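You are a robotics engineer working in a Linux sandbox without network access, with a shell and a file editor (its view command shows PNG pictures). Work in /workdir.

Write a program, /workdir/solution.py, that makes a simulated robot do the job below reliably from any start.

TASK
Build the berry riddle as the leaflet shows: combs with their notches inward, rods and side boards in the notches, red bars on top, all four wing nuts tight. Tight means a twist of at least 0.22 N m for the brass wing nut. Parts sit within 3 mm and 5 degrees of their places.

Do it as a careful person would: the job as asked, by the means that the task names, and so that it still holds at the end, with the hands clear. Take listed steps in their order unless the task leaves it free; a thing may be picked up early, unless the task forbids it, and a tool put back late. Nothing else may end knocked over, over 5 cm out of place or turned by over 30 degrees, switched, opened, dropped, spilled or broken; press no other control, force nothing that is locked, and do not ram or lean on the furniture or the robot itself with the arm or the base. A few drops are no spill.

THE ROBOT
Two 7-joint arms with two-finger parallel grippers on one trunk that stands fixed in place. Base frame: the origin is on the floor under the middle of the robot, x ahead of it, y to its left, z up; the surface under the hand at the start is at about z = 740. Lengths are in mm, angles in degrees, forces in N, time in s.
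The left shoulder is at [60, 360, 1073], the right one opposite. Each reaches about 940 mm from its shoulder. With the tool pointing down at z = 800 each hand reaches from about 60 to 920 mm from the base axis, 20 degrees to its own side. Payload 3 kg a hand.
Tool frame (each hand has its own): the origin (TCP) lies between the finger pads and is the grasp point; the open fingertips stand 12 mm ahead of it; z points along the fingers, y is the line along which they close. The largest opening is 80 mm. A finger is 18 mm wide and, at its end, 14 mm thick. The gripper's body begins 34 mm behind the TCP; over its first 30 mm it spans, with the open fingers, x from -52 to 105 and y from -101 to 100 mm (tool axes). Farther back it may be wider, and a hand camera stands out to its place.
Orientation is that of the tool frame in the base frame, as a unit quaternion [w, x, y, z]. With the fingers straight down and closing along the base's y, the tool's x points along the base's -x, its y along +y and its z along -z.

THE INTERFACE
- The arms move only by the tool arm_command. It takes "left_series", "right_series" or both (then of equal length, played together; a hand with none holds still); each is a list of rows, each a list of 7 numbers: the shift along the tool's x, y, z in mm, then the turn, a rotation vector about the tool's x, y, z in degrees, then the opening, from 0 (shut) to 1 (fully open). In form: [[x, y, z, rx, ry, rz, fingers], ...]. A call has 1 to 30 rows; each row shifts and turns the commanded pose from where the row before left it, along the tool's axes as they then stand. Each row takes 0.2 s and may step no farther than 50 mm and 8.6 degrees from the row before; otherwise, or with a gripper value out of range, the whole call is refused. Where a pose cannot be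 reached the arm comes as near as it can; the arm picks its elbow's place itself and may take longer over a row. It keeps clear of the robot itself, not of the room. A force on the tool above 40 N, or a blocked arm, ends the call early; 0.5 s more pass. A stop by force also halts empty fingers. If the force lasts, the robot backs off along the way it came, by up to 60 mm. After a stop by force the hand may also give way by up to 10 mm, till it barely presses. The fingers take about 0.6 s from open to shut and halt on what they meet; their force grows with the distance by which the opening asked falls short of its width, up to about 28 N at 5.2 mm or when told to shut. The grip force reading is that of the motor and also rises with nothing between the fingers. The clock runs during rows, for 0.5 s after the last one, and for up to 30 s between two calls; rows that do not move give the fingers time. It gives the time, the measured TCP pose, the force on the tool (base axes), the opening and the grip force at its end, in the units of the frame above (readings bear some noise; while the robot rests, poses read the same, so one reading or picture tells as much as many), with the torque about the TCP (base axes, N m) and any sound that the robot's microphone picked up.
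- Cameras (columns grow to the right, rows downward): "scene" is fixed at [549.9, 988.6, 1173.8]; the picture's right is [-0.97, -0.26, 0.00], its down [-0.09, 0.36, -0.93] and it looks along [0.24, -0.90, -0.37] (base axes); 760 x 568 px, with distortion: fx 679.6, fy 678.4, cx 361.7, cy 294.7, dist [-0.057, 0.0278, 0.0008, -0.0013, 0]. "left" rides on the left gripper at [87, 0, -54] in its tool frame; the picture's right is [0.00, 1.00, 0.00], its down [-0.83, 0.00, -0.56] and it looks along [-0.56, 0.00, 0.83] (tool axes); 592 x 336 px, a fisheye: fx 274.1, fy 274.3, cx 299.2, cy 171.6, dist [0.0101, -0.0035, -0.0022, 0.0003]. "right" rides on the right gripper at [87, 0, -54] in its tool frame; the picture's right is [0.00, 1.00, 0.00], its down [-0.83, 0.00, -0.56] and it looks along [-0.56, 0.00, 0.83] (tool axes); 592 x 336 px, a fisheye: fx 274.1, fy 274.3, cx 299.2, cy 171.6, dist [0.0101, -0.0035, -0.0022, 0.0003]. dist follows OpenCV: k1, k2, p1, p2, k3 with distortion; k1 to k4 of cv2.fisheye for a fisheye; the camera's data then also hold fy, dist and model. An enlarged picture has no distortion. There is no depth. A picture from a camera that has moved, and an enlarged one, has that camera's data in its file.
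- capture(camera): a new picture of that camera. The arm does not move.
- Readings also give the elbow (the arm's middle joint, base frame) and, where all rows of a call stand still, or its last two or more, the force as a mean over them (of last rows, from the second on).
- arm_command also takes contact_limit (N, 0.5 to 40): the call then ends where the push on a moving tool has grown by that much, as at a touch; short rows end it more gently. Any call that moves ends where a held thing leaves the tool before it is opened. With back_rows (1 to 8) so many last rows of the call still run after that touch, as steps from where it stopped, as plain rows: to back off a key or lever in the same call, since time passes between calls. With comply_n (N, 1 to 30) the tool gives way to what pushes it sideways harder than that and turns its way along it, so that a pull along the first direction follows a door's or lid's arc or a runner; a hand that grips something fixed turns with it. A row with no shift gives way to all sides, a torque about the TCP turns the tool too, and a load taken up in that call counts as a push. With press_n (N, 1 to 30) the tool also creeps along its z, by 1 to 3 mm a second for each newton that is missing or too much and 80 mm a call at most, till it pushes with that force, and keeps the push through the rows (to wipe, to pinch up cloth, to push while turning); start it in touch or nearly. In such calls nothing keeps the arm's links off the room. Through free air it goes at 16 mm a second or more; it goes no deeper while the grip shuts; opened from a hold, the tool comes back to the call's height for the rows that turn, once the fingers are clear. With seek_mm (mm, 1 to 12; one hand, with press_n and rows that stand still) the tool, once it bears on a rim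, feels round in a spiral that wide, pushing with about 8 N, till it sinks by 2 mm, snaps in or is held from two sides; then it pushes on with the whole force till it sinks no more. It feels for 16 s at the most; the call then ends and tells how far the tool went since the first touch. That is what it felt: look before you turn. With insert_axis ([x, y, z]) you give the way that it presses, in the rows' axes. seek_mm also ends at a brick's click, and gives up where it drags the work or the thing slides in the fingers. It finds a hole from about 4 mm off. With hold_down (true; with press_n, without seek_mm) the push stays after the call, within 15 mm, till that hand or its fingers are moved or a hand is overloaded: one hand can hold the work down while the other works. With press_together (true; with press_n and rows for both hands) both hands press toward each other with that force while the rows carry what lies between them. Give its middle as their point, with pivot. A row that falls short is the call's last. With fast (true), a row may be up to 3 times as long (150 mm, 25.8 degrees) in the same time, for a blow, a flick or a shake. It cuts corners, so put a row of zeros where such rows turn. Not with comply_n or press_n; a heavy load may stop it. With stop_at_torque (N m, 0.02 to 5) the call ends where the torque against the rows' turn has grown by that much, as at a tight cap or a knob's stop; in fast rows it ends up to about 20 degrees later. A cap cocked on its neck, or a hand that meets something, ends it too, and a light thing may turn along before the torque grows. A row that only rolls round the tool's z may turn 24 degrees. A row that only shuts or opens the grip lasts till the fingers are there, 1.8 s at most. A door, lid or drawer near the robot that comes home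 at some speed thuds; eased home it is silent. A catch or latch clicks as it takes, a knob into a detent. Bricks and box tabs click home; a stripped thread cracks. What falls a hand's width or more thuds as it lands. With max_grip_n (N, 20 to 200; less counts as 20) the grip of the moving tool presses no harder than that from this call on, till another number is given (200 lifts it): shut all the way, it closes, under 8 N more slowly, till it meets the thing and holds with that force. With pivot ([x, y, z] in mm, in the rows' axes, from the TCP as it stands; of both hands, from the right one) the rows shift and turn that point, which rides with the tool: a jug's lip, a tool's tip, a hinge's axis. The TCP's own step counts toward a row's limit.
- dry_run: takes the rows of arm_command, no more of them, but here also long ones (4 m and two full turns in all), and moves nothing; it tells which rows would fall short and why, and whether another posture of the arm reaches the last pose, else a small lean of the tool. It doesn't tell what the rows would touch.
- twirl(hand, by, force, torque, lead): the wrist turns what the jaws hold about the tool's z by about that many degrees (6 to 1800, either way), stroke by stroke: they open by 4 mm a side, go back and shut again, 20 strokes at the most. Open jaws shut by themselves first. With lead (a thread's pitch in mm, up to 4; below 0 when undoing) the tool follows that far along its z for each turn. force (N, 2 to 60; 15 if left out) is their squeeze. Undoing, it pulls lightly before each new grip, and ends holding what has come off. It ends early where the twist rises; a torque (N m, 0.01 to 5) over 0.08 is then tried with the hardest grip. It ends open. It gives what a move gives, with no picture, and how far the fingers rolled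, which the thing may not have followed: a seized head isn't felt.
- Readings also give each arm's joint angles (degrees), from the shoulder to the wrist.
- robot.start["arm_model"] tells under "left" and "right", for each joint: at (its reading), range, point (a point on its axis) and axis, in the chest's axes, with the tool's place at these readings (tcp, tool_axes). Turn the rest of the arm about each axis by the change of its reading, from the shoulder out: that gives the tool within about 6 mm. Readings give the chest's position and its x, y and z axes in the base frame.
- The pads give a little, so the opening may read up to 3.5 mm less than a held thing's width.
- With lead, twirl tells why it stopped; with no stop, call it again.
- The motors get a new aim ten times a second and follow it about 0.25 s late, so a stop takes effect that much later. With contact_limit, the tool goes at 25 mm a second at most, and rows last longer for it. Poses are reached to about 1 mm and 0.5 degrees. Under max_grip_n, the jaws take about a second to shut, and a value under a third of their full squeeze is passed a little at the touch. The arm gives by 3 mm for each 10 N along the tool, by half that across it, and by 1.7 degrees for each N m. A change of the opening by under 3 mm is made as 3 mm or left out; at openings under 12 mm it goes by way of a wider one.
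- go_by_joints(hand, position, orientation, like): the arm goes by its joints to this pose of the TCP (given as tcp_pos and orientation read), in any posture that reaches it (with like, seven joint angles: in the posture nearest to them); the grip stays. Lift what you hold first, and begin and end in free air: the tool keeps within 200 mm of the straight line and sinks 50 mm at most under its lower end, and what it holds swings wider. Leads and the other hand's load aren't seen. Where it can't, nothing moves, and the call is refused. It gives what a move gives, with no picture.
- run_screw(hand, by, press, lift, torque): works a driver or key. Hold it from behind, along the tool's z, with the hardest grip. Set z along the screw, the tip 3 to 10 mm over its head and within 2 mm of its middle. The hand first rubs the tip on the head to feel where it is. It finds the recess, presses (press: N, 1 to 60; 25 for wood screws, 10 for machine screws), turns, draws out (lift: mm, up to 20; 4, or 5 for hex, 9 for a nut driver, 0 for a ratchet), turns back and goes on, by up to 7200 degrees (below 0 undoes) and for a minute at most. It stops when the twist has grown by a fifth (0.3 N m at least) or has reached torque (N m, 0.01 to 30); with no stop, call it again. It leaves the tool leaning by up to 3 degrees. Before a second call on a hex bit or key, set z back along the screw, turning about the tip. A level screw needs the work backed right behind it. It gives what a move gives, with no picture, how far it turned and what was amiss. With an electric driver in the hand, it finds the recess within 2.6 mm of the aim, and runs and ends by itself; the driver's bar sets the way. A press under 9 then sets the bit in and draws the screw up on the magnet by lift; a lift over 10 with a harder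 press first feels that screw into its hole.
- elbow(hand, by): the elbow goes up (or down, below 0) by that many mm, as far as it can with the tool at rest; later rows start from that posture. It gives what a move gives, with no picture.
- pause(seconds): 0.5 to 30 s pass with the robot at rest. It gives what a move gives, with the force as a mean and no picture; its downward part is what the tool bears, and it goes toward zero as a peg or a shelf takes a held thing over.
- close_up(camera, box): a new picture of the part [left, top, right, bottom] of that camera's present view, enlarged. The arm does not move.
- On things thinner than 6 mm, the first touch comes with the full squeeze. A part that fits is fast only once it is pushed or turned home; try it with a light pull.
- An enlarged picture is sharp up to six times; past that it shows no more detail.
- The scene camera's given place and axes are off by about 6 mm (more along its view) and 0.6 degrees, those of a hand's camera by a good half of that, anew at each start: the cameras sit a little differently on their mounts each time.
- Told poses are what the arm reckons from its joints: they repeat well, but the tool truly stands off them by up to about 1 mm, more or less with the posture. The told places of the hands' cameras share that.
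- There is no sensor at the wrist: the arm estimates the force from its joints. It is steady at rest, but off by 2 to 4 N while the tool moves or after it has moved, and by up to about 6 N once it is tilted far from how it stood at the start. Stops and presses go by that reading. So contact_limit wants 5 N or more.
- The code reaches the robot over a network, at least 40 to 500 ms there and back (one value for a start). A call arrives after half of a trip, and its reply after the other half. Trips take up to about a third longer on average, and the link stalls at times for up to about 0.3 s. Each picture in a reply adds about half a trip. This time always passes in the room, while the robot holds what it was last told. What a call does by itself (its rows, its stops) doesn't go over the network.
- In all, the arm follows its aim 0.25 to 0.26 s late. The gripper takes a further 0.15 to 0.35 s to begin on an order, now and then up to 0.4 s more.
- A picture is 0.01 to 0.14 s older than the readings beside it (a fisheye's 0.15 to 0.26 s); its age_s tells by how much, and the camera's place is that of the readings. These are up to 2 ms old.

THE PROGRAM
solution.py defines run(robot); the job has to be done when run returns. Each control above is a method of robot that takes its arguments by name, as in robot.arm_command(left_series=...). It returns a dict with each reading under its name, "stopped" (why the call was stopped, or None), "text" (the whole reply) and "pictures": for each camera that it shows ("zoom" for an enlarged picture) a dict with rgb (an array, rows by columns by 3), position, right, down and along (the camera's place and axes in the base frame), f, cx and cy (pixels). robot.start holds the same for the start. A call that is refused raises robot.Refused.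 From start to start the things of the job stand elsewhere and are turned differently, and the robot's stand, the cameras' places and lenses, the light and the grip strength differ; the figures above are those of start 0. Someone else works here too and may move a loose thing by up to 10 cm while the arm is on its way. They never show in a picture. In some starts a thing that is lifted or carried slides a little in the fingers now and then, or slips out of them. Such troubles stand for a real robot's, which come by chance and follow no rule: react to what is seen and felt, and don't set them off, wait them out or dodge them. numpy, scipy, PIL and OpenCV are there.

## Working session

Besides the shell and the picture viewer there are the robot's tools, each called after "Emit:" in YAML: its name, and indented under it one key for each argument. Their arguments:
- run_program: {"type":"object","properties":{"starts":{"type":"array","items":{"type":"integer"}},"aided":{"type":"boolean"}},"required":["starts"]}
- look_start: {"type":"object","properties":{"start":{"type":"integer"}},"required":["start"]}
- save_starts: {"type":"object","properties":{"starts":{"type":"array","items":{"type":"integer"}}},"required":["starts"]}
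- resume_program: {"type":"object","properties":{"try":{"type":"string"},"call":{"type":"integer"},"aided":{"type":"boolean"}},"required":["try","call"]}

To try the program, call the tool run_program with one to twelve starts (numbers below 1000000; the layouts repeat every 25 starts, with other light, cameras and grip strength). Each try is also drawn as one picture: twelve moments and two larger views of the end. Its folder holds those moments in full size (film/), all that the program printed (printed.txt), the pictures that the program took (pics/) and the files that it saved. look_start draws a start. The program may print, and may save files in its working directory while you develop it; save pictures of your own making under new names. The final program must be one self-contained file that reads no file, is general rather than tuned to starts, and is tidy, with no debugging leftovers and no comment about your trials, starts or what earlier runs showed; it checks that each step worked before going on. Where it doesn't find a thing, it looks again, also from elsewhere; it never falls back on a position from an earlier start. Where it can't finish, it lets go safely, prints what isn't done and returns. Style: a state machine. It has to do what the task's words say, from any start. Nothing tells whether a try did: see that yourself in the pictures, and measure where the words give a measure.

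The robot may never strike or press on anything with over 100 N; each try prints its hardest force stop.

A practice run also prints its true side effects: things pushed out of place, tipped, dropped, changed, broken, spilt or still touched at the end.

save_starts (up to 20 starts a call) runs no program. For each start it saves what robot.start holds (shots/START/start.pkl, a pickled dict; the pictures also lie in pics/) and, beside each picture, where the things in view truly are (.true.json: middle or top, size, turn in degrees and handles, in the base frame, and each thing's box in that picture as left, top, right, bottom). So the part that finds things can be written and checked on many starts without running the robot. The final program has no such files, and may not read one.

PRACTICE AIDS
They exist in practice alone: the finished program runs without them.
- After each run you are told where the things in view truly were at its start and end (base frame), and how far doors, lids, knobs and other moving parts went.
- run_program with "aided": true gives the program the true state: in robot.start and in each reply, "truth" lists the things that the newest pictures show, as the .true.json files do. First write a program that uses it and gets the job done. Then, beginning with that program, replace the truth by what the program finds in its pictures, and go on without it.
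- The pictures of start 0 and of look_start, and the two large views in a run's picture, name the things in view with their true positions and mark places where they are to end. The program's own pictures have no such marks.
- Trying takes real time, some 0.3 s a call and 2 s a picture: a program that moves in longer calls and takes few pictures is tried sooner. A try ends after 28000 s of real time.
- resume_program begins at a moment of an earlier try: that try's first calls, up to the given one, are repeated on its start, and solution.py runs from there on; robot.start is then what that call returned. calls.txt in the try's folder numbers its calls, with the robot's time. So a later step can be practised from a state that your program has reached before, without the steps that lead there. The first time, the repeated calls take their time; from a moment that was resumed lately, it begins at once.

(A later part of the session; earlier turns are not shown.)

```bash
cd /workdir; cat src/50_arm.py src/60_plan.py
```

```text
# ---------------------------------------------------------------- the arms

DOWN = frame(turn=np.diag([-1.0, 1.0, -1.0]))
MOUNT = frame((86.6, 0, -53.9), rotation((0, -34.2, 0)) @ np.c_[Y, -X, Z])
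FULL_GAP = 80.0
STILL = np.zeros(6)
TRAVEL_Z = TABLE_Z + 145   # a carried part clears the studs
TRAVEL_X = 770.0           # and the leaflet


class Setback(Exception):
    """A step did not go as planned."""


def tool_pose(x, y, z, yaw=0.0, pitch=0.0):
    """Fingers down; at yaw 0 the camera is on the robot's side, and pitch raises it."""
    return flat_pose(x, y, z, yaw) @ DOWN @ spin(y=pitch)


def heading(tool):
    return math.degrees(math.atan2(-tool[0, 1], tool[1, 1]))


def raised(pose, by):
    return shift(z=by) @ pose


def at_height(pose, z):
    return raised(pose, z - pose[2, 3])


class Arm:
    def __init__(self, robot, name, readings, corrections):
        self.robot, self.name, self.readings, self.corrections = robot, name, readings, corrections
        self.side = 1 if name == "left" else -1
        self.lens = robot.start["pictures"][name]
        model = robot.start["arm_model"][name]
        points = np.array(model["point"])
        self.shoulder = points[0] + robot.start["chest position"]
        self.length = np.linalg.norm(points[3] - points[0]) + np.linalg.norm(points[4] - points[3])
        to_wrist = np.array(model["tool_axes"]) @ (points[4] - model["tcp"])
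        self.wrist_back, self.wrist_aside = -to_wrist[2], math.hypot(*to_wrist[:2])
        self.roll_range = model["range"][6]
        self.opening = min(1.0, self.gap / FULL_GAP)
        self.home = tool_pose(430, 430 * self.side, 1060)
        self.aim = self.pose   # the pose that the arm was last told to take
        self.least_gap = 0.0   # while the fingers hold something

    def reading(self, name):
        return self.readings[f"{self.name}_{name}"]

    @property
    def pose(self):
        w, x, y, z = self.reading("orientation")
        return frame(self.reading("tcp_pos"), Rotation.from_quat([x, y, z, w]).as_matrix())

    @property
    def gap(self):
        return self.reading("finger_gap")

    @property
    def force(self):
        return np.array(self.reading("wrist_force"))

    @property
    def twist(self):
        """The torque against a clockwise turn, seen from above."""
        return self.reading("wrist_torque")[2]

    def azimuth(self, tool):
        x, y, _ = tool[:3, 3] - self.shoulder
        return math.degrees(math.atan2(y, x))

    def roll(self, tool):
        """About how the wrist's last joint stands at a pose."""
        middle = np.mean(self.roll_range)
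        return middle + wrap(self.side * (heading(tool) - self.azimuth(tool)) - middle)

    def slack(self, tool):
        """By how much a pose is within reach, in mm or degrees of the wrist's roll."""
        axis = tool[:3, 2]
        to_shoulder = self.shoulder - (tool[:3, 3] - self.wrist_back * axis)
        stretch = np.linalg.norm(to_shoulder - self.wrist_aside * unit(to_shoulder - axis * (axis @ to_shoulder)))
        roll = self.roll(tool)
        return min(self.length - stretch, stretch - 300, roll - self.roll_range[0] - 8, self.roll_range[1] - 8 - roll)

    def path(self, start, goals, stride):
        """The steps that lead through the goals, turning the way that the wrist allows."""
        steps = []
        for goal in goals:
            swing = self.side * (self.roll(goal) - self.roll(start)) + self.azimuth(goal) - self.azimuth(start)
            lean = rotation_vector(inverse(spin(z=swing) @ start) @ goal)
            roll_only = np.linalg.norm(lean) < 0.01 and start[2, 2] < -0.999999 and stride < 10
            count = math.ceil(max(distance(start, goal) / stride, (abs(swing) + np.linalg.norm(lean)) / (23 if roll_only else 8)) - 1e-4)
            before = start
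            for share in np.arange(1, count + 1) / max(count, 1):
                turn = rotation(Z * swing * share) @ start[:3, :3] @ rotation(lean * share)
                after = frame(start[:3, 3] + share * (goal[:3, 3] - start[:3, 3]), turn)
                steps.append(difference(before, after))
                before = after
            start = goal
        return steps

    def play(self, steps, **options):
        """Runs steps given in the tool's axes, and tells why they were stopped, if they were.

        The robot takes rows to a tenth of a millimetre, so each row makes up for the rounding of the last.
        """
        exact = self.aim
        for first in range(0, len(steps), 30):
            rows, aim = [], self.aim
            for step in steps[first:first + 30]:
                exact = exact @ offset(step)
                row = difference(aim, exact).round(1)
                aim = aim @ offset(row)
                rows.append([*map(float, row), self.opening])
            reply = self.robot.arm_command(**{f"{self.name}_series": rows}, **options)
            self.readings.update(reply)
            self.aim = aim
            if reply["stopped"] or distance(self.aim, self.pose) > 6:
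                self.aim = self.pose
            if self.gap < self.least_gap:
                self.least_gap = 0.0
                raise Setback(f"the part has slipped out of the {self.name} hand")
            if reply["stopped"]:
                return reply["stopped"]
        return None

    def go(self, *goals, gap=None, stride=45.0, rest=3, **options):
        if gap is not None:
            self.opening = gap / FULL_GAP
        return self.play(self.path(self.aim, goals, stride) + [STILL] * rest, **options)

    def travel(self, goal, gap=None, rest=3):
        """Up, across on the robot's side of the leaflet, and down to the goal."""
        height = max(TRAVEL_Z, min(self.aim[2, 3], goal[2, 3]))
        leave, reach = (at_height(pose, max(height, pose[2, 3])) for pose in (self.aim, goal))
        way = [leave, reach, goal]
        if abs(leave[1, 3] - reach[1, 3]) > 60 or abs(wrap(heading(leave) - heading(reach))) > 20:
            way[1:1] = [shift(x=min(0, TRAVEL_X - pose[0, 3])) @ pose for pose in (leave, reach)]
        if gap is not None and self.aim[2, 3] < TRAVEL_Z - 1:
            self.demand(self.go(leave, rest=0))
        self.demand(self.go(*way, gap=gap, rest=rest))
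        if distance(self.pose, goal) > 8:
            raise Setback(f"the {self.name} hand did not get where it was sent")

    def demand(self, stopped):
        if stopped:
            raise Setback(f"the {self.name} hand was stopped: {stopped}")

    def align(self, goal, tolerance, arm_length=0.0):
        """Brings the tool to a pose more closely than one move does; it shakes off friction by a hop."""
        for gain in (0.8, 0.6, 0.5, 0.4, 0.4, 0.3, 0.3, 0.3):
            miss, turn = goal[:3, 3] - self.pose[:3, 3], wrap(heading(goal) - heading(self.pose))
            if max(abs(miss @ goal[:3, 1]) + arm_length * abs(math.radians(turn)), 0.6 * np.linalg.norm(miss[:2])) < tolerance:
                break
            aim = frame(self.aim[:3, 3] + gain * miss, rotation(gain * turn * Z) @ self.aim[:3, :3])
            self.demand(self.play(self.path(self.aim, [raised(aim, 3)], 9) + self.path(raised(aim, 3), [aim], 1.6) + [STILL] * 3))

    def sink(self, by, stride, limit):
        """Goes straight down, gently; tells whether it met something on the way."""
        return self.go(raised(self.aim, -by), stride=stride, contact_limit=limit)

    def open(self, gap):
        self.opening, self.least_gap = gap / FULL_GAP, 0.0
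        self.play([STILL])

    def shut(self, width):
        """Tells whether the fingers met something of this width."""
        self.open(0)
        met = width - 4 < self.gap < width + 1.5
        self.least_gap = width - 5 if met else 0.0
        return met

    def look(self, points, margin=10, screens=()):
        """An enlarged picture of the part of the view in which the points lie."""
        local = apply(inverse(self.pose @ MOUNT @ self.corrections[self.name]), points)
        angle = np.arctan2(np.hypot(local[:, 0], local[:, 1]), local[:, 2])
        pixels = [self.lens["cx"], self.lens["cy"]] + self.lens["f"] * angle[:, None] * unit(local[:, :2])
        size = np.array(self.lens["rgb"].shape[1::-1])
        half = np.maximum(50, np.ptp(pixels, axis=0) / 2 + margin)
        middle = (pixels.min(0) + pixels.max(0)) / 2
        corners = np.r_[np.clip(middle - half, 0, size - 30), np.clip(middle + half, 30, size)]
        reply = self.robot.close_up(camera=self.name, box=[int(value) for value in corners])
        view = View(reply["pictures"]["zoom"], self.corrections, self.name, screens)
        view.tool = view.told @ inverse(MOUNT)
        view.screens.append((np.concatenate([HAND[:2], finger_boxes(self.gap)]) + [[-1.5], [1.5]], view.tool))
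        return view


# ---------------------------------------------------------------- planning

@dataclasses.dataclass
class Grip:
    width: float       # between the pads
    heights: tuple     # of the TCP in the part's frame
    offsets: tuple     # of the TCP from the part's middle toward the camera; the first is the best
    pitches: tuple = (0,)


GRIPS = {
    COMB: Grip(24, (15, 20.5), (34, 25.5, 42.5, 51, 17, 0, -17, -34, -42.5, -51, 59.5, 76, -76), (0, 12, -10)),
    BAR: Grip(24, (17, 20.5), (34, 25, 42, 12, 0, 50, -12, -25, -36, -45, 60, 78, -60, -78), (0, 12, -10)),
    ROD: Grip(12, (8.2,), (38, 30, 46, 22, 54, 62, 76, 90), (0, -10)),
    BOARD: Grip(8, (33.5, 37), (38, 30, 46, 22, 54, 12, 0, 70, 85)),
    NUT: Grip(16.5, (13.6,), (0,), (0, -10, 12)),
}
ORDER = (COMB, ROD, BOARD, BAR, NUT)
ENTRY = {COMB: STUD_TOP - BASE_TOP, BAR: STUD_TOP - BASE_TOP - COMB_HEIGHT, ROD: COMB_HEIGHT - NOTCH_FLOOR,
         BOARD: COMB_HEIGHT - NOTCH_FLOOR, NUT: STUD_TOP - BASE_TOP - COMB_HEIGHT - BAR_HEIGHT}
WAYS_ROUND = {COMB: (0,), BAR: (0, 180), ROD: (0, 180), BOARD: (0, 180), NUT: tuple(range(0, 360, 30))}
RELEASE_GAP = 8.0
LEAST_ROOM = 1.2


@dataclasses.dataclass(eq=False)
class Seat:
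    shape: Shape
    place: np.ndarray   # in the base's frame
    part: Part = None
    tightenings: int = 0


def make_seats():
    """The places of the parts, in the order of the leaflet. Every other rod goes first, to leave the fingers room."""
    floor, top = BASE_TOP + NOTCH_FLOOR, BASE_TOP + COMB_HEIGHT
    return ([Seat(COMB, flat_pose(STUD_X * s, 0, BASE_TOP, 90 * s)) for s in (-1, 1)]
            + [Seat(ROD, shift(0, y, floor + ROD_RADIUS)) for y in ROD_NOTCHES[::2] + ROD_NOTCHES[1::2]]
            + [Seat(BOARD, shift(0, y, floor)) for y in BOARD_NOTCHES]
            + [Seat(BAR, flat_pose(STUD_X * s, 0, top, 90 * s)) for s in (-1, 1)]
            + [Seat(NUT, shift(x, y, top + BAR_HEIGHT)) for x, y in STUD_PLACES])


@dataclasses.dataclass
class Move:
    """How a part gets to a seat, or to a place on the table."""
    cost: float
    arm: Arm
    part: Part
    grasp: np.ndarray   # the tool in the part's frame
    gap: float          # of the open fingers
    goal: np.ndarray = None
    seat: Seat = None
    short: float = 0.0  # how far above its seat the part has to be let go


class Room:
    """How far the hand, at some pose, stays from a set of points and from the table."""

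    def __init__(self, tool, points):
        points = apply(inverse(tool), points[points[:, 2] > tool[2, 3] - 22])
        x, y, z = np.abs(points.T)
        self.beside_fingers = points[(x < 18) & (y < 70)]
        self.body = box_distance(points[(points[:, 2] < -26) & (x < 115) & (y < 112)], HAND).min(initial=8)
        if min(apply(tool, corners(HAND))[:, 2].min() - 8, apply(tool, [[5, 0, 12.2], [-5, 0, 12.2]])[:, 2].min()) < TABLE_Z + 0.5:
            self.body = -1

    def at(self, gap):
        return min(self.body, box_distance(self.beside_fingers, finger_boxes(gap)).min(initial=8))


def around(points, pose, radius):
    return points[np.linalg.norm(points[:, :2] - pose[:2, 3], axis=1) < radius]


def apart(a, b):
    return box_distance(apply(inverse(a.pose), b.points), a.shape.boxes).min()


class Bench:
    """What is known of the table, and the planning of moves on it."""

    def __init__(self, arms):
        self.arms, self.seats = arms, make_seats()
        self.base, self.loose = None, []
        self.site = None               # where the base is to stand while the riddle is built
        self.free = None               # the cells on which nothing fixed stands
        self.fixed = np.zeros((0, 3))  # points of the rack and the leaflet

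    @property
    def built(self):
        return [self.base] + [seat.part for seat in self.seats if seat.part]

    @property
    def parts(self):
        return self.built + self.loose

    def others(self, part):
        return [other for other in self.parts if other is not part]

    def solids(self, but=None):
        return [other.solid for other in self.others(but)]

    def points(self, parts):
        return np.concatenate([self.fixed] + [part.points for part in parts])

    def set_base(self, pose):
        change = pose @ inverse(self.base.pose)
        for part in self.built:
            part.pose = change @ part.pose

    def build_in(self, part, seat):
        self.loose.remove(part)
        seat.part = part

    def place_of(self, seat):
        """Where a seat is now. Rods and boards go by the combs, the rest by the studs."""
        pose = self.base.pose @ seat.place
        if seat.shape in (ROD, BOARD):
            notches = [apply(comb.part.pose @ inverse(comb.place) @ seat.place, [np.sign(comb.place[0, 3]) * STUD_X, 0, 0])
                       for comb in self.seats[:2]]
            return flat_pose(*np.mean(notches, axis=0), math.degrees(math.atan2(*(notches[1] - notches[0])[1::-1])))
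        return flat_pose(*pose[:3, 3], yaw_of(pose))

    def open_combs(self):
        """The combs on the base, as long as no bar covers them."""
        covered = any(seat.part for seat in self.seats if seat.shape is BAR)
        return [seat.part for seat in self.seats[:2] if seat.part and not covered]

    def open_seats(self):
        """The seats that are to be seen, up to the leaflet's present step."""
        last = ORDER.index((self.next_seats() or self.seats)[-1].shape)
        first = ORDER.index(COMB if last < ORDER.index(ROD) else ROD)
        return [seat for seat in self.seats if first <= ORDER.index(seat.shape) <= min(last, ORDER.index(BAR))]

    def take_in(self, survey):
        clutter = survey.clutter(self.parts)
        self.free = survey.table & ~clutter & ~survey.leaflet
        wall = survey.leaflet & ~ndimage.binary_erosion(survey.leaflet)
        self.fixed = np.concatenate([GRID[clutter] + CLUTTER_HEIGHT * Z]
                                    + [GRID[wall][::3] + height * Z for height in range(10, 200, 20)])

    def next_seats(self):
        """The empty seats of the leaflet's present step."""
        empty = [seat for seat in self.seats if not seat.part]
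        return [seat for seat in empty if seat.shape is empty[0].shape][:1 if empty and empty[0].shape is ROD else None]

    def built_before(self, shape):
        """The riddle on its site, as it will be when the parts of this shape are due."""
        return [Part(BASE, self.site)] + [Part(seat.shape, self.site @ seat.place) for seat in self.seats
                                          if ORDER.index(seat.shape) < ORDER.index(shape)]

    def picks(self, part, points):
        """The ways to take hold of a part, the best first."""
        grip, own, found = GRIPS[part.shape], part.points, []
        points = around(points, part.pose, 215)
        for flip, off, pitch, height in itertools.product((0, 180), grip.offsets, grip.pitches, grip.heights):
            grasp = spin(z=flip) @ tool_pose(-off, 0, height + 0.06 * abs(pitch), 0, pitch)
            tool = part.pose @ grasp
            slacks = [min(arm.slack(tool), arm.slack(at_height(tool, TRAVEL_Z))) for arm in self.arms]
            if max(slacks) < 4 or (pitch and Room(tool, own).body < 3):
                continue
            room = Room(tool, points)
            space, margin = max((min(room.at(grip.width + 2 * margin), margin), margin) for margin in (1.5, 2, 3, 4.5, 6))
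            if space < LEAST_ROOM:
                continue
            cost = 0.25 * abs(off - grip.offsets[0]) + 0.6 * abs(pitch) + abs(height - grip.heights[0]) + 40 / space
            found += [Move(cost + 60 / slack, arm, part, grasp, grip.width + 2 * margin)
                      for arm, slack in zip(self.arms, slacks) if slack >= 4]
        return sorted(found, key=lambda move: move.cost)

    def put(self, move, goal, points, seat=None):
        """The move with this goal, if the hand can get there."""
        shape, tool = move.part.shape, goal @ move.grasp
        slack = min(move.arm.slack(tool), move.arm.slack(at_height(tool, TRAVEL_Z + 45)))
        if slack < 4:
            return None
        cost = move.cost + 60 / slack + abs(move.arm.roll(tool) - move.arm.roll(move.part.pose @ move.grasp)) / 40
        for short in (0, 11.5, 13) if seat and shape is ROD else (0,):
            space = Room(raised(tool, short), points).at(GRIPS[shape].width + RELEASE_GAP)
            if space >= LEAST_ROOM:
                return dataclasses.replace(move, cost=cost + 10 / space + 3 * short, goal=goal, seat=seat, short=short)
        return None

    def suits(self, move, seat, tool):
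        """Whether the grasp allows the work at the seat."""
        if seat.shape is NUT:
            return tool[2, 2] < -0.95 and move.arm.slack(tool_pose(*tool[:2, 3], TRAVEL_Z)) > 15
        return abs(move.grasp[0, 3]) < 56

    def into(self, picks, seat, base, points):
        """The best of the picks by which the part can be put into a seat."""
        best = None
        for move in picks:
            if best and move.cost > best.cost:
                break
            for way in WAYS_ROUND[seat.shape]:
                goal = base @ seat.place @ spin(z=way)
                option = self.suits(move, seat, goal @ move.grasp) and self.put(move, goal, points, seat)
                if option and (not best or option.cost < best.cost):
                    best = option
        return best

    def plan_build(self, seats):
        """The best direct move of a loose part into one of these seats."""
        moves = []
        for part in self.loose:
            if part.shape is seats[0].shape:
                points = self.points(self.others(part))
                picks = self.picks(part, points)
                moves += [self.into(picks, seat, self.base.pose, points) for seat in seats]
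        return min(filter(None, moves), key=lambda move: move.cost, default=None)

    def serves(self, part, seat, others):
        """Whether a part can be taken from where it lies to a seat, when its turn has come."""
        later = [other for other in others if ORDER.index(other.shape) >= ORDER.index(part.shape)]
        goal = raised(self.site @ seat.place, 20)
        if not any(min(arm.slack(tool_pose(*pose[:3, 3])) for pose in (part.pose, goal)) > -60 * (part.shape is not NUT)
                   for arm in self.arms):
            return False
        points = self.points(self.built_before(part.shape) + later)
        return self.into(self.picks(part, points)[:12], seat, self.site, points) is not None

    def hinders(self, part, others):
        """Whether a part would keep the hand from one of the others that is due before it."""
        for other in others:
            if ORDER.index(other.shape) < ORDER.index(part.shape) and len(around(other.points, part.pose, 150)):
                rest = [each for each in others if each is not other]
                if apart(part, other) < 45 and not self.picks(other, self.points(rest + [part])):
                    return True
        return False

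    def plan_park(self, part, seat, keep_clear=()):
        """A move to a free place on the table from which the part can go to a seat."""
        shape, others = part.shape, self.others(part)
        points = self.points(others)
        picks = self.picks(part, points)
        free = self.free.copy()
        for other in [*others, *keep_clear]:
            if other.shape is BASE:
                cv2.fillConvexPoly(free.view(np.uint8), cv2.convexHull(np.c_[cells(other.points)[::-1]].astype(np.int32)), 0)
            free[cells(other.points)] = False
        space = ndimage.distance_transform_edt(free) * CELL
        outline = shape.skin[shape.skin[:, 2] < shape.skin[:, 2].min() + 4][::3]
        target, spots = (self.site @ seat.place)[:3, 3], []
        for place in GRID[::5, ::6][space[::5, ::6] > 20]:
            for yaw in range(0, 180, 30 if shape is NUT else 90):
                pose = flat_pose(*place[:2], TABLE_Z + ROD_RADIUS * (shape is ROD), yaw)
                least = space[cells(apply(pose, outline))].min()
                if least > 15 and distance(pose, part.pose) > 25:
                    way = distance(pose, part.pose) + 0.5 * np.linalg.norm(place - target)
                    spots.append((way + 5 * max(0, 40 - least) + 25 * max(0, 25 - least), pose))
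        loose = [other for other in self.loose if other is not part]
        tried, effort = [], 0
        for _, pose in sorted(spots, key=lambda spot: spot[0]):
            if shape is not NUT and any(np.abs(pose - other).max() < 0.1 or alike(pose, other) for other in tried[-300:]):
                continue
            tried.append(pose)
            near = around(points, pose, 215)
            moves = [self.put(move, pose @ spin(z=way), near) for move in picks[:6] for way in (0, 180)]
            move = min(filter(None, moves), key=lambda move: move.cost, default=None)
            if move and self.serves(Part(shape, move.goal), seat, loose) and not self.hinders(Part(shape, move.goal), loose):
                return move
            effort += (1 if shape is NUT else 10) * (move is not None)
            if effort > 600:
                break
        return None

    def seats_by_need(self, part):
        """The empty seats of this part's kind, first those that the fewest of the other loose parts can go to."""
        rest = [other for other in self.loose if other is not part and other.shape is part.shape]
        seats = [seat for seat in self.seats if seat.shape is part.shape and not seat.part]
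        if part.shape is not NUT:
            return seats[:1]
        return sorted(seats, key=lambda seat: sum(self.serves(other, seat, []) for other in rest))

    def base_sweep(self, site):
        """The base along its way to a site; it turns toward the end, when it has left its neighbours."""
        start, way = self.base.pose, []
        for share in np.linspace(0, 1, 13):
            turn = wrap(yaw_of(site) - yaw_of(start)) * share ** 2
            way.append(Part(BASE, flat_pose(*(start[:2, 3] + share * (site[:2, 3] - start[:2, 3])), start[2, 3], yaw_of(start) + turn)))
        return way

    def in_the_way(self, site):
        """The loose parts that the base would touch on its way to a site, and whether it would touch the rack."""
        outline = np.array([box(-130, 130, -96, 96, -20, 100)])
        backs = [inverse(base.pose) for base in self.base_sweep(site)]

        def touched(points):
            gaps = [box_distance(apply(back, points), outline).min(initial=99) for back in backs]
            return min(gaps) < min(6.0, gaps[0] - 1.0) or gaps[0] < -4

        return [part for part in self.loose if touched(part.points)], touched(self.fixed)

    def choose_site(self):
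        """Near the table's edge, in the middle, where each arm reaches the studs on its side."""
        x = GRID[self.free & (np.abs(GRID[..., 1]) < 150), 0].min() + 96 + 13
        yaw = 90 + 180 * round((yaw_of(self.base.pose) - 90) / 180)

        def trouble(site):
            parts, rack = self.in_the_way(site)
            return 100 * rack + 3 * len(parts) + abs(site[1, 3]) / 30

        self.site = min((flat_pose(x, y, TABLE_Z, yaw) for y in range(-50, 51, 5)), key=trouble)

    def plan_drag(self):
        """A hold on the base's near wall."""
        points, moves = self.points(self.loose), []
        wall = -89 * np.sign(self.base.pose[0, 1])
        for arm, flip, off, pitch in itertools.product(self.arms, (0, 180), (0, -8, -16, 5), (0, -6, -12, 15)):
            grasp = shift(y=wall) @ spin(z=flip) @ tool_pose(-off, 0, BASE_TOP - 3, 0, pitch)
            tools = [pose @ grasp for pose in (self.base.pose, self.site, raised(self.base.pose, TRAVEL_Z - TABLE_Z))]
            slack = min(arm.slack(tool) for tool in tools)
            space = min(Room(tools[0], points).at(28), Room(tools[0], self.base.points).body)
            if slack > 2 and space > 3:
                moves.append(Move(abs(off) / 4 + abs(pitch) / 2 + 60 / slack + 20 / space, arm, self.base, grasp, 28, self.site))
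        return min(moves, key=lambda move: move.cost, default=None)
```

```bash
cd /workdir; sed -n 1,300p src/70_states.py
```

```text
# ---------------------------------------------------------------- the job

class State(enum.Enum):
    CALIBRATE = enum.auto()
    REVIEW = enum.auto()
    SURVEY = enum.auto()
    CHOOSE = enum.auto()
    DRAW_BASE = enum.auto()
    PICK = enum.auto()
    PARK = enum.auto()
    APPROACH = enum.auto()
    AIM = enum.auto()
    ENTER = enum.auto()
    SEAT = enum.auto()
    CHECK = enum.auto()
    TIGHTEN = enum.auto()
    RECOVER = enum.auto()
    FINISH = enum.auto()


LOOK_Z = TABLE_Z + 175
MOST_SETBACKS = 25
GOOD_FIT = 0.5

# How far a part may lie from where it is thought to be: along its x, y, z and about them.
ON_TABLE = {BASE: [8, 8, 1, 0.2, 0.2, 2], COMB: [8, 5, 1, 0.3, 0.3, 2], BAR: [8, 5, 1, 0.3, 0.3, 2],
            BOARD: [14, 5, 1, 0.5, 0.3, 2], ROD: [16, 5, 5, 0, 2, 2], NUT: [5, 5, 1, 1, 1, 20]}
IN_HAND = {COMB: [8, 1, 5, 1, 5, 0.5], BAR: [8, 1, 5, 1, 5, 0.5], BOARD: [8, 0.6, 5, 1, 5, 0.4],
           ROD: [8, 0.6, 5, 0, 5, 0.4], NUT: [2.5, 0.6, 3, 2, 10, 25]}
# Where the aim goes at each further attempt at a seat, along the tool's x and y.
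FEELERS = [(0, 0), (0, 0), (1, 0), (-1, 0), (0, 0.7), (0, -0.7), (0, 0)]

PLAIN_TIP, PITCH = 5.5, 1.0   # a nut slides so far on to its stud before the thread takes it
TURNING_Z = TABLE_Z + 95.2    # the fingers hold the hub all the way down, and stay clear of the bar
WING_GAP = 47.0               # the open fingers pass round the wings
TIGHT = 0.45                  # N m as read: the 0.22 that is asked, and more than the reading may be off


class Job:
    def __init__(self, robot):
        readings, corrections = dict(robot.start), {"left": np.eye(4), "right": np.eye(4)}
        self.refused = robot.Refused
        self.arms = [Arm(robot, name, readings, corrections) for name in corrections]
        self.arm = self.arms[0]   # the one over the table
        self.bench = Bench(self.arms)
        self.uncalibrated = list(self.arms)
        self.move = None          # the move under way
        self.held = None          # the carried part in the tool's frame
        self.origin = None        # where it was taken from
        self.attempts = 0         # at the present seat
        self.setbacks = 0
        self.surveys = 0          # since the last part was built in
        self.parkings = 0
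        self.reviewed = False     # whether the riddle was looked over since it was last touched

    def step(self, state):
        try:
            return getattr(self, state.name.lower())()
        except (Setback, self.refused) as setback:
            print(f"{state.name}: {setback}")
            self.setbacks += 1
            if state is State.FINISH:
                return None
            return State.RECOVER if self.setbacks <= MOST_SETBACKS else State.FINISH

    # ------------------------------------------------------------ helpers

    def use(self, arm):
        """Only one hand is over the table at a time."""
        for other in self.arms:
            if other is not arm and distance(other.aim, other.home) > 20:
                other.travel(other.home, rest=0)
        self.arm = arm
        return arm

    def refit(self, part, views, reach):
        found = locate(views, part.shape, part.pose, reach, self.bench.solids(part))
        if found.support < GOOD_FIT or found.points < 20:
            raise Setback(f"the {part.shape.name} is not where it was")
        if part is self.bench.base:
            self.bench.set_base(found.pose)
        part.pose = found.pose

    def riddle_points(self):
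        return apply(self.bench.base.pose, corners(box(-130, 130, -96, 96, BASE_TOP, STUD_TOP)))

    def overlook(self, yaw, aside=0.0):
        """A picture of the whole riddle, from over its middle or from so far to one side."""
        arm = self.arm
        pose = tool_pose(*self.bench.base.pose[:2, 3], LOOK_Z, yaw) @ shift(28, aside)
        back = unit((arm.shoulder - pose[:3, 3]) * (X + Y))
        arm.travel(next((shift(*back * way) @ pose for way in range(0, 200, 10) if arm.slack(shift(*back * way) @ pose) > 5), pose))
        return arm.look(self.riddle_points())

    def refit_riddle(self, views):
        """The base, then its studs, which matter most, then the combs, which have some play on them."""
        bench, base = self.bench, self.bench.base
        self.refit(base, views, ON_TABLE[BASE])
        found = fit(views, STUDS, base.pose, [3, 3, 0, 0, 0, 0.6], others=bench.solids(base))
        if found.support > GOOD_FIT:
            bench.set_base(found.pose)
        for comb in bench.open_combs():
            found = refine(views, COMB, comb.pose, comb.pose, [0.7, 0.7, 0.05, 0, 0, 0.3], bench.solids(comb))
            if found.support > GOOD_FIT:
                comb.pose = found.pose

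    def watch_neighbours(self, view, centre):
        """Someone may have moved one of the things that lie near."""
        for part in self.bench.loose:
            if part is not self.move.part and len(around(part.points, centre, 130)):
                share = colour_share([view], "table", (part.shape.cores, part.pose), self.bench.solids(part))
                if share is not None and share > 0.6:
                    raise Setback(f"a {part.shape.name} has been moved")

    def measure_held(self, view):
        """Where the carried part is in the fingers."""
        part, reach = self.move.part, np.array(IN_HAND[self.move.part.shape])
        guess = view.tool @ self.held
        found = fit([view], part.shape, guess, reach)
        if found.support < 0.7:
            found = max(found, fit([view], part.shape, guess, reach * [3, 1, 3, 1, 3, 1]), key=lambda each: each.support)
        if found.support < (0.3 if part.shape is NUT else 0.4):
            raise Setback(f"the {part.shape.name} is not seen in the fingers")
        part.pose = upright(part.shape, found.pose)
        self.held = inverse(view.tool) @ part.pose

    def held_points(self):
        """The stretch of the carried part that the hand's camera can see."""
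        points = apply(self.held, self.move.part.shape.skin)
        return apply(self.arm.pose, points[(points[:, 0] > -20) & (points[:, 0] < 115)])

    def seat_pose(self):
        """Where the carried part is to end, the way round that it is carried."""
        pose = self.bench.place_of(self.move.seat)
        way = min(WAYS_ROUND[self.move.part.shape], key=lambda way: abs(wrap(yaw_of(pose) + way - yaw_of(self.move.goal))))
        return pose @ spin(z=way)

    def tool_for(self, goal):
        """The tool's pose that brings the carried part to a goal."""
        return goal @ inverse(self.held)

    def let_go(self):
        arm = self.arm
        arm.open(arm.gap + RELEASE_GAP + 1)
        self.held = None
        arm.demand(arm.go(raised(arm.aim, 24), stride=8, rest=0))

    # ------------------------------------------------------------ looking round

    def calibrate(self):
        """Finds how a hand's camera sits, by looking at the base from several sides."""
        arm, bench = self.use(self.uncalibrated[0]), self.bench
        for x, y in ((720, 60), (700, 250), (620, -60)):
            arm.travel(tool_pose(x, y * arm.side, TABLE_Z + 290), gap=FULL_GAP)
            views = [arm.look(corners(box(560, 1000, -230, 230, TABLE_Z, TABLE_Z)))]
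            found = Survey(views).find({BASE: 1}, [])
            if found:
                break
        else:
            raise Setback("the base is not seen")
        bench.base = found[0]
        centre = shift(min(bench.base.pose[0, 3], 820), np.clip(bench.base.pose[1, 3], -30, 30), TABLE_Z)
        for x, y, z, yaw, pitch in ((-80, 80, 260, 75, 0), (-70, 60, 170, 0, 0), (-60, 110, 210, -90, 0), (-30, 110, 190, -170, 20)):
            arm.travel(centre @ tool_pose(x, y * arm.side, z, yaw * arm.side, pitch))
            views.append(arm.look(self.riddle_points()))
        fits = [fit([view], BASE, bench.base.pose, [14, 14, 7, 2, 2, 2]) for view in views]
        if min(found.support for found in fits) < GOOD_FIT:
            raise Setback("the base is not seen well from all sides")
        bench.base.pose, error = calibrate_camera(views, BASE, flat_pose(*bench.base.pose[:2, 3], TABLE_Z, yaw_of(bench.base.pose)), fits)
        if error > 1.5:
            raise Setback("the views of the base do not agree")
        self.uncalibrated.pop(0)
        return State.CALIBRATE if self.uncalibrated else State.SURVEY

    def survey(self):
        """Looks over the whole table; each further survey in a row does so from other places."""
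        bench, views = self.bench, []
        x, y, z = ((700, 0, 330), (640, 50, 290), (750, -40, 360))[self.surveys % 3]
        self.surveys += 1
        for arm in sorted(self.arms, key=lambda arm: arm is not self.arm):
            self.use(arm)
            for middle in (110, 380):
                arm.travel(tool_pose(x, (middle + y) * arm.side, TABLE_Z + z), gap=FULL_GAP)
                views.append(arm.look(corners(box(540, 1000, middle - 230, middle + 230, TABLE_Z, TABLE_Z)) * [1, arm.side, 1]))
        survey, bench.loose = Survey(views), []
        if not self.reviewed:
            found = locate(views, BASE, bench.base.pose, ON_TABLE[BASE], bench.solids(bench.base))
            for pose in [found.pose] if found.support > GOOD_FIT else [base.pose for base in survey.find({BASE: 1}, [])]:
                bench.set_base(pose @ spin(z=180 * round(wrap(yaw_of(bench.base.pose) - yaw_of(pose)) / 180)))
        wanted = {shape: sum(seat.shape is shape and not seat.part for seat in bench.seats) for shape in ORDER}
        bench.loose = survey.find(wanted, bench.built)
        bench.take_in(survey)
        return State.SURVEY if len(bench.loose) < sum(wanted.values()) and self.surveys < 2 else State.CHOOSE

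    def lies_home(self, part, views):
        """Whether the views show a part at its seat rather than riding on something; its pose follows what they show."""
        others = self.bench.solids(part)
        home = refine(views, part.shape, part.pose, part.pose, [1, 0.7, 0.2, 0.2, 0.05, 0.3], others)
        free = fit(views, part.shape, raised(part.pose, 7), [4, 2, 7, 2, 3, 1], others=others)
        if home.support > max(GOOD_FIT + 0.05, free.support - 0.08):
            part.pose = upright(part.shape, home.pose)
            return True
        part.pose = upright(part.shape, free.pose)
        return False

    def review(self):
        """Looks the riddle over from two sides, and notes which seats are filled."""
        bench, yaw = self.bench, yaw_of(self.bench.base.pose)
        yaw = max((yaw, yaw + 180), key=lambda yaw: self.arm.slack(tool_pose(*bench.base.pose[:2, 3], LOOK_Z, yaw)))
        views = [self.overlook(yaw, aside) for aside in (-55, 55)]
        bench.loose = [part for part in bench.loose if apart(bench.base, part) > 2 and part.pose[2, 3] < TABLE_Z + 30]
        self.refit_riddle(views)
        for seat in bench.open_seats():
            part = seat.part = seat.part or Part(seat.shape, bench.place_of(seat))
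            if not self.lies_home(part, views):
                seat.part = None
        self.reviewed = True
        return State.SURVEY if bench.next_seats() else State.CHOOSE

    def choose(self):
        """Plans the next move."""
        bench = self.bench
        if bench.site is None:
            bench.choose_site()
        way = difference(bench.site, bench.base.pose)
        if np.linalg.norm(way[:2]) > (10 if len(bench.built) == 1 else 25) or abs(way[5]) > 8:
            return self.clear_way()
        seats = bench.next_seats()
        for seat in bench.seats:
            if seat.shape is NUT and seat.part and seat.tightenings < (1 if seats else 2):
                arm = max(self.arms, key=lambda arm: arm.slack(tool_pose(*seat.part.pose[:3, 3])) + 20 * (arm is self.arm))
                self.move = Move(0, arm, seat.part, None, WING_GAP, seat=seat)
                return State.TIGHTEN
        if not seats:
            return State.FINISH if self.reviewed else State.REVIEW
        self.move = bench.plan_build(seats)
        if self.move:
            return State.PICK
        due = [part for part in bench.loose if part.shape is seats[0].shape]
        neighbours = [other for part in due for other in bench.loose if other not in due and apart(part, other) < 40]
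        return self.park_one([(part, seats[0]) for part in due] + [(part, None) for part in neighbours])

    def clear_way(self):
        """The far studs are out of reach where the base stands, so it is drawn nearer; what is in its way goes aside first."""
        bench = self.bench
        bench.choose_site()
        blockers, _ = bench.in_the_way(bench.site)
        finished = bench.points(bench.built_before(NUT))
        blockers += [part for part in bench.loose if part.shape is NUT and part not in blockers and not bench.picks(part, finished)]
        if blockers:
            return self.park_one([(part, None) for part in sorted(blockers, key=lambda part: part.shape is not NUT)],
                                 bench.base_sweep(bench.site))
        self.move = bench.plan_drag()
        return State.DRAW_BASE if self.move else self.stuck("the base cannot be gripped")

    def park_one(self, choices, keep_clear=()):
        if self.parkings < 30:
            for part, seat in choices:
                for target in [seat] if seat else self.bench.seats_by_need(part):
                    self.move = self.bench.plan_park(part, target, keep_clear)
                    if self.move:
                        self.parkings += 1
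                        return State.PICK
        return self.stuck("no way is found to fetch the next part")

    def stuck(self, reason):
        print(reason)
        return State.SURVEY if self.surveys < 4 else State.FINISH

    # ------------------------------------------------------------ moving things on the table

    def take_hold(self, width):
        """Looks at the part from above and from close by, and shuts the fingers on it."""
        move, arm, part = self.move, self.use(self.move.arm), self.move.part
        self.reviewed = False
        tool = part.pose @ move.grasp
        arm.travel(at_height(tool, TRAVEL_Z), gap=move.gap)
        view = arm.look(np.concatenate([part.points, apply(tool, corners(box(-90, 90, -90, 90, 0, 0)))]))
        self.refit(part, [view], ON_TABLE[part.shape])
        self.watch_neighbours(view, tool)
        tool = part.pose @ move.grasp
        hover = max(tool[2, 3] + 32, TABLE_Z + 58)
        arm.demand(arm.go(at_height(tool, TRAVEL_Z), at_height(tool, hover), stride=30))
        view = arm.look(around(part.points, tool @ shift(x=30), 110 if part.shape is BASE else 75), margin=25)
        self.refit(part, [view], np.array(ON_TABLE[part.shape]) / 2)
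        tool = part.pose @ move.grasp
        over = at_height(tool, arm.aim[2, 3])
        arm.demand(arm.go(over))
        arm.align(over, max(0.5, (move.gap - width) / 6))
        arm.demand(arm.sink(over[2, 3] - tool[2, 3], 5, limit=7))
        if not arm.shut(width):
            raise Setback(f"the fingers did not shut on the {part.shape.name}")
        return inverse(arm.pose) @ part.pose

    def draw_base(self):
        arm, bench = self.move.arm, self.bench
        in_hand = self.take_hold(14)
        way = [base.pose @ inverse(in_hand) for base in bench.base_sweep(bench.site)[1:]]
        arm.demand(arm.go(*way, stride=8, contact_limit=25))
        bench.set_base(arm.pose @ in_hand)
```

```bash
cd /workdir; sed -n 300,545p src/70_states.py; cat dev/debug.py dev/build.sh
```

```text
        bench.set_base(arm.pose @ in_hand)
        self.let_go()
        self.refit_riddle([self.overlook(heading(arm.aim))])
        return State.SURVEY

    def pick(self):
        move, arm = self.move, self.move.arm
        self.held = self.take_hold(GRIPS[move.part.shape].width)
        self.origin, self.attempts = move.part.pose, 0
        arm.demand(arm.go(raised(arm.aim, 16), stride=4, rest=0))
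        arm.travel(at_height(arm.aim, TRAVEL_Z))
        self.measure_held(arm.look(self.held_points()))
        return State.APPROACH if move.seat else State.PARK

    def park(self):
        """Sets the carried part down on the table."""
        move, arm, part = self.move, self.arm, self.move.part
        arm.travel(at_height(self.tool_for(move.goal), TRAVEL_Z))
        view = arm.look(np.concatenate([self.held_points(), apply(move.goal, part.shape.skin)]))
        self.measure_held(view)
        if move.goal is not self.origin:
            self.watch_neighbours(view, move.goal)
        tool = self.tool_for(move.goal)
        arm.demand(arm.go(at_height(tool, TRAVEL_Z), raised(tool, 45), stride=30, rest=0))
        arm.sink(45.4, 5, limit=6)
        if arm.pose[2, 3] > tool[2, 3] + 3:
            raise Setback(f"the {part.shape.name} met something over the table")
        part.pose = move.goal
        self.let_go()
        if move.goal is self.origin:
            return State.RECOVER
        arm.travel(at_height(arm.aim, TRAVEL_Z))
        self.refit(part, [arm.look(part.points)], ON_TABLE[part.shape])
        return State.CHOOSE

    # ------------------------------------------------------------ building in

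    def approach(self):
        """Carries the part over the riddle, and measures that."""
        view = self.overlook(heading(self.tool_for(self.seat_pose())))
        self.move.part.pose = view.tool @ self.held
        self.refit_riddle([view])
        return State.AIM

    def aim(self):
        """Holds the part just over its seat and measures the two against each other."""
        arm, bench, shape = self.arm, self.bench, self.move.part.shape
        on_studs = shape not in (ROD, BOARD)
        hover = raised(self.tool_for(self.seat_pose()), ENTRY[shape] + (13 if on_studs else 6))
        arm.demand(arm.go(at_height(hover, max(arm.aim[2, 3], hover[2, 3])), hover, stride=30))
        if on_studs:
            places = [bench.base.pose @ shift(x, y) for x, y in STUD_PLACES]
            mark = min(places, key=lambda place: distance(place, hover @ shift(x=40)))
            points = apply(mark, corners(box(-8, 8, -8, 8, STUD_TOP - 14, STUD_TOP)))
        else:
            comb = min(bench.open_combs(), key=lambda comb: distance(comb.pose, hover @ MOUNT))
            mark, points = comb.pose, around(comb.points, hover @ shift(x=85), 40)
        view = arm.look(np.concatenate([self.held_points(), points]))
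        self.measure_held(view)
        if on_studs:
            found = fit([view], STUD, mark, [3, 3, 0, 0, 0, 0], [1.5, 1.5, 0, 0, 0, 0], bench.solids(bench.base))
        else:
            found = refine([view], COMB, mark, mark, [0.5, 0.5, 0.2, 0, 0, 0], bench.solids(comb))
        if found.support > GOOD_FIT and found.points > 12:
            bench.set_base(shift(*(found.pose[:2, 3] - mark[:2, 3])) @ bench.base.pose)
        hover = raised(self.tool_for(self.seat_pose()), ENTRY[shape] + 3) @ shift(*FEELERS[self.attempts])
        arm.demand(arm.go(raised(hover, 3), hover, stride=8))
        arm.align(hover, *{BOARD: (0.35, 120), ROD: (0.6, 60)}.get(shape, (0.5, 0)))
        return State.ENTER

    def enter(self):
        """Lowers the part a little way into its seat, and sees whether it went in or was pushed up in the fingers."""
        move, arm, shape = self.move, self.arm, self.move.part.shape
        before, top = self.held, arm.aim
        depth = 3 + min({COMB: 11, BAR: 11, NUT: PLAIN_TIP - 0.5}.get(shape, 7), ENTRY[shape] - move.short)
        stopped = arm.sink(depth, 2, limit=6)
        if shape is NUT:
            stopped = arm.pose[2, 3] > top[2, 3] - depth + 2.5
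        self.measure_held(arm.look(self.held_points()))
        near_end = np.sign(before[0, 0]) * shape.boxes[:, 1, 0].max() * X
        if not stopped and abs(apply(self.held, near_end) - apply(before, near_end))[2] < 2.2:
            return State.SEAT
        self.attempts += 1
        arm.demand(arm.go(raised(top, 8), stride=5))
        if self.attempts == len(FEELERS):
            raise Setback(f"the {shape.name} does not go into its seat")
        return State.APPROACH if self.attempts % 3 == 1 else State.AIM

    def seat(self):
        """Lowers the part home. Combs and bars are set outward within their play, which leaves room for the rods and boards."""
        move, arm, bench, shape = self.move, self.arm, self.bench, self.move.part.shape
        goal = self.seat_pose()
        if shape in (COMB, BAR):
            if shape is COMB:
                arm.demand(arm.sink(arm.aim[2, 3] - self.tool_for(goal)[2, 3] - 2, 5, limit=10))
            outward = unit((goal[:3, 3] - bench.base.pose[:3, 3]) * (X + Y))
            arm.demand(arm.go(shift(*outward * (1.6 if shape is COMB else 0.6)) @ arm.aim, stride=1))
            goal = shift(*outward * 0.8) @ goal
        if shape is NUT:
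            arm.open(WING_GAP)
            self.held, move.part.pose = None, raised(goal, ENTRY[NUT] - PLAIN_TIP)
            bench.build_in(move.part, move.seat)
            return State.TIGHTEN
        if not move.short:
            arm.sink(arm.aim[2, 3] - self.tool_for(goal)[2, 3] + 0.3, 4, limit=8)
        move.part.pose = goal
        self.let_go()
        return State.CHECK

    def check(self):
        """Looks at the part from one side, from where its height shows."""
        move, arm, bench = self.move, self.arm, self.bench
        across = (move.part.pose[:3, 3] - bench.base.pose[:3, 3]) @ arm.aim[:3, 1]
        view = self.overlook(heading(arm.aim), across - math.copysign(max(75, abs(across)), across))
        bench.build_in(move.part, move.seat)
        self.refit_riddle([view])
        if not self.lies_home(move.part, [view]):
            move.seat.part = None
            raise Setback(f"the {move.part.shape.name} does not lie home")
        self.surveys = 0
        return State.CHOOSE

    # ------------------------------------------------------------ the nuts

    def measure_nut(self):
        """Fits the nut on its stud, and tells how high it stands over the bar."""
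        nut, home = self.move.part, self.bench.place_of(self.move.seat)
        view = self.arm.look(apply(home, corners(box(-18, 18, -18, 18, 0, 26))), margin=0)
        guesses = [flat_pose(*home[:2, 3], nut.pose[2, 3], yaw_of(nut.pose) + turn) for turn in (0, -45, 45, 90)]
        found = Fit(nut.pose)
        for guess in guesses:
            if found.support < 0.55:
                found = max(found, fit([view], NUT, guess, [2, 2, 4, 0, 0, 25], [0.1, 0.1, 4, 0, 0, 25]), key=lambda each: each.support)
        if found.support < 0.3:
            self.move.seat.part = None
            raise Setback("the nut is not seen on its stud")
        nut.pose = found.pose
        return found.pose[2, 3] - home[2, 3]

    def grip_nut(self, start):
        """Goes round the wings with open fingers, and shuts them on the hub."""
        arm = self.arm
        arm.opening, arm.least_gap = WING_GAP / FULL_GAP, 0.0
        arm.demand(arm.play([STILL] + arm.path(arm.aim, [start], 9)))
        if not arm.shut(GRIPS[NUT].width):
            raise Setback("the fingers did not shut on the nut")

    def turn_nut(self, end, pace, press=0.0):
        """Turns the gripped nut till the hand is at the end of its stroke; tells whether the nut became tight."""
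        arm = self.arm
        while (way := (heading(arm.aim) - heading(end) + 90) % 360 - 90) > 2:
            count = math.ceil(way / pace)
            stopped = arm.play([np.array([0, 0, way / 360 * PITCH + press, 0, 0, way]) / count] * count, stop_at_torque=0.35)
            press = 0.0
            if stopped or arm.twist > 0.2:
                for _ in range(6):
                    if not 0.12 < arm.twist < TIGHT and not stopped:
                        break
                    stopped = arm.play([np.array([0, 0, 0, 0, 0, 4]), STILL, STILL])
                if arm.twist >= TIGHT:
                    return True
        return False

    def tighten(self):
        """Runs the nut down in half turns, the last ones slowly, till its twist is read to be enough."""
        seat, nut, arm = self.move.seat, self.move.part, self.use(self.move.arm)
        self.reviewed = False
        centre = self.bench.place_of(seat)
        last = arm.azimuth(centre) + arm.side * np.mean(arm.roll_range) - 90

        def at(yaw):
            return tool_pose(*self.bench.place_of(seat)[:2, 3], TURNING_Z, yaw)

        def along_wings():
            return at(last + 15 + (yaw_of(nut.pose) - last - 15) % 180)

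        if distance(arm.aim, at(0)) > 12:
            arm.travel(at_height(along_wings(), TRAVEL_Z), gap=WING_GAP)
            self.refit_riddle([arm.look(self.riddle_points())])
            arm.demand(arm.go(raised(along_wings(), 22), stride=20))
            arm.demand(arm.sink(22, 5, limit=7))
        height = self.measure_nut()
        start = along_wings()
        for stroke in range(30):
            self.grip_nut(start)
            if self.turn_nut(at(last), 22.5 if height > 1.8 else 6, press=1.2 * (height > 5)):
                break
            start, height = at(last + 180), height - PITCH / 2 * (stroke > 0)
        else:
            raise Setback("the nut does not become tight")
        nut.pose = flat_pose(*centre[:3, 3], heading(arm.aim) + 28)
        arm.open(WING_GAP)
        height = self.measure_nut()
        arm.demand(arm.go(raised(arm.aim, 24), stride=12, rest=0))
        if height > 2:
            raise Setback("the nut binds before it is down")
        seat.tightenings += 1
        self.surveys = 0
        return State.CHOOSE

    # ------------------------------------------------------------ setbacks and the end

    def free_hand(self):
        """Lets go, and rises."""
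        arm = self.arm
        self.held = None
        if arm.aim[2, 3] < TRAVEL_Z - 1:
            if arm.gap > 1 and not arm.opening:
                arm.open(arm.gap + RELEASE_GAP)
            arm.least_gap = 0.0
            arm.travel(at_height(arm.aim, TRAVEL_Z))

    def recover(self):
        """A part that the hand still holds goes back to where it lay; then the robot looks at how things stand."""
        if self.uncalibrated:
            return State.CALIBRATE
        if self.held is not None and self.arm.least_gap:
            self.arm.travel(at_height(self.arm.aim, TRAVEL_Z))
            self.move.goal, self.move.seat = self.origin, None
            return State.PARK
        self.free_hand()
        return State.REVIEW if len(self.bench.built) > 1 else State.SURVEY

    def finish(self):
        """Sets down what the hand may hold, clears the hands away and tells what is left to do."""
        for seat in self.bench.seats:
            if not seat.part:
                print(f"Not done: a {seat.shape.name} is not in its place.")
            elif seat.shape is NUT and not seat.tightenings:
                print("Not done: a nut is not tight.")
        if self.held is not None and self.arm.least_gap:
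            self.arm.travel(at_height(self.tool_for(self.origin), TRAVEL_Z))
            self.arm.sink(TRAVEL_Z - self.tool_for(self.origin)[2, 3], 5, limit=6)
        self.free_hand()
        self.use(None)
        return None


def run(robot):
    job, state = Job(robot), State.CALIBRATE
    while state:
        state = job.step(state)


# ================================================================ dev hooks
import pickle as _pk, os as _os, time as _time, traceback as _tb
RESUME = None
np.set_printoptions(precision=2, suppress=True, linewidth=220)
_LOG = open('log.txt', 'w', buffering=1); _G = dict(calls=0, views=0, t=0.0)
_print = print
def log(*a): _print(*a, file=_LOG)
def print(*a): _print(*a); log('!!', *a)
def _p(T): return np.r_[T[:3, 3], yaw_of(T), tilt_of(T)]
class _Proxy:
    def __init__(self, r): self._r = r; self.start = r.start; self.Refused = r.Refused
    def __getattr__(self, n):
        def f(**k):
            _G['calls'] += 1; r = getattr(self._r, n)(**k); _G['t'] = r.get('time', _G['t'])
            if r.get('stopped'): log('    stop c%d' % _G['calls'], r['stopped'][:200])
            if 'ound' in r.get('text', '') and n != 'close_up':
                log('    snd c%d' % _G['calls'], [l for l in r['text'].split('\n') if 'ound' in l])
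            if 'truth' in r: _G['truth'] = r['truth']
            return r
        return f
_SH = {s.name: s for s in (BASE, BAR, COMB, ROD, BOARD, NUT, STUD, STUDS)}
class _P(_pk.Pickler):
    def persistent_id(self, o):
        if isinstance(o, Shape): return ('shape', o.name)
        if isinstance(o, _Proxy): return ('robot', 0)
        if o is _G['robot'].Refused: return ('refused', 0)
        if isinstance(o, type) and o.__name__ in globals() and globals()[o.__name__] is o: return ('cls', o.__name__)
    def reducer_override(self, o):
        if type(o).__name__ in globals() and globals()[type(o).__name__] is type(o) and not isinstance(o, enum.Enum) and type(o).__name__ != 'Rotation':
            return (object.__new__, (type(o),), o.__dict__)
        return NotImplemented
class _U(_pk.Unpickler):
    def persistent_load(self, i): return _SH[i[1]] if i[0] == 'shape' else _G['robot'] if i[0] == 'robot' else _G['robot'].Refused if i[0] == 'refused' else globals()[i[1]]
_look = Arm.look
def _look2(self, *a, **k):
    v = _look(self, *a, **k); _G['views'] += 1; v.n = _G['views']; j = _G['job']
    d = {k: x for k, x in v.__dict__.items() if k not in ('lab', 'rgb')}; d['png'] = cv2.imencode('.jpg', v.rgb, [1, 97, cv2.IMWRITE_JPEG_SAMPLING_FACTOR, cv2.IMWRITE_JPEG_SAMPLING_FACTOR_444])[1]
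    d['parts'] = [(p.shape.name, p.pose) for p in j.bench.parts if p]; d['held'] = j.held; d['state'] = _G['state']
    d['part'] = j.move and j.move.part.shape.name
    _pk.dump(d, _G['vf']); _G['vf'].flush(); return v
Arm.look = _look2
def _wrap(name):
    f = globals()[name]
    def g(views, shape, pose, *a, **k):
        _G['d'] = _G.get('d', 0) + 1
        try: r = f(views, shape, pose, *a, **k)
        finally: _G['d'] -= 1
        if not _G['d'] and not _G.get('quiet'): log('    %s v%d %s s%.2f n%d' % (name, views[0].n, shape.name, r.support, r.points), difference(pose, r.pose))
        if not _G['d'] and not _G.get('quiet'): _pk.dump((views[0].n, shape.name, r.pose), _G['vf'])
        return r
    globals()[name] = g
_wrap('fit'); _wrap('refine')
_find = Survey.find
def _find2(self, *a):
    _G['quiet'] = 1; r = _find(self, *a); _G['quiet'] = 0
    log('    found', '; '.join('%s %.0f %.0f %.0f y%.0f t%.0f' % (p.shape.name, *_p(p.pose)) for p in r)); return r
Survey.find = _find2
_align = Arm.align
def _align2(self, goal, *a):
    c = _G['calls']; e = difference(goal, self.pose); _align(self, goal, *a); log('    align', e, '->', difference(goal, self.pose), _G['calls'] - c)
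Arm.align = _align2
_sink = Arm.sink
def _sink2(self, by, *a, **k):
    g = raised(self.aim, -by); r = _sink(self, by, *a, **k); log('    sink %.1f' % by, difference(g, self.pose), 'F', self.force); return r
Arm.sink = _sink2
_shut = Arm.shut
def _shut2(self, g):
    r = _shut(self, g)
    if _G['state'] != 'TIGHTEN' or not r: log('    shut %.1f -> %.1f' % (g, self.gap))
    return r
Arm.shut = _shut2
_turn = Job.turn_nut
def _turn2(self, *a, **k):
    r = _turn(self, *a, **k); m = self.arm; log('    turn', a[1], _p(m.pose)[:3], 'h%.0f' % heading(m.pose), 'F', m.force, 'T', m.twist, 'gap', m.gap, r, 't%.0f' % _G['t']); return r
Job.turn_nut = _turn2
def run(robot):
    _G['robot'] = _Proxy(robot); _G['vf'] = open('views.pk', 'wb'); sf = open('states.pk', 'wb'); t0 = _time.time()
    if RESUME:
        f = open(RESUME[0] + '/states.pk', 'rb'); _G['calls'] = RESUME[1]
        while True:
            c, name, blob = _pk.load(f)
            if c == RESUME[1] and (len(RESUME) < 3 or name == RESUME[2]): break
        import io, zlib; job = _U(io.BytesIO(zlib.decompress(blob))).load(); state = State[name]
        if 'patch_job' in globals(): patch_job(job)
    else: job, state = Job(_G['robot']), State.CALIBRATE
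    _G['job'] = job
    while state:
        import io, zlib; b = io.BytesIO(); _P(b).dump(job); _pk.dump((_G['calls'], state.name, zlib.compress(b.getvalue(), 1)), sf); sf.flush()
        m = job.move; _G['state'] = state.name
        log('%s c%d t%.0f r%.0f' % (state.name, _G['calls'], _G['t'], _time.time() - t0), *(['%s %s at' % (m.arm.name, m.part.shape.name), _p(m.part.pose), 'to', _p(m.goal), 'grasp', inverse(m.grasp)[:3, 3], 'gap', m.gap, 'short', m.short] if state.name in ('PICK', 'DRAW_BASE') else []))
        try: state = job.step(state)
        except Exception: log(_tb.format_exc()); raise
    log('END c%d t%.0f r%.0f' % (_G['calls'], _G['t'], _time.time() - t0), job.arms[0].corrections and {k: difference(np.eye(4), v) for k, v in job.arms[0].corrections.items()})
#!/bin/bash
# build.sh [extra files] : solution.py = src/* + extras
cd /workdir; cat src/*.py "$@" > solution.py; python3 -m py_compile solution.py && wc -l solution.py
```

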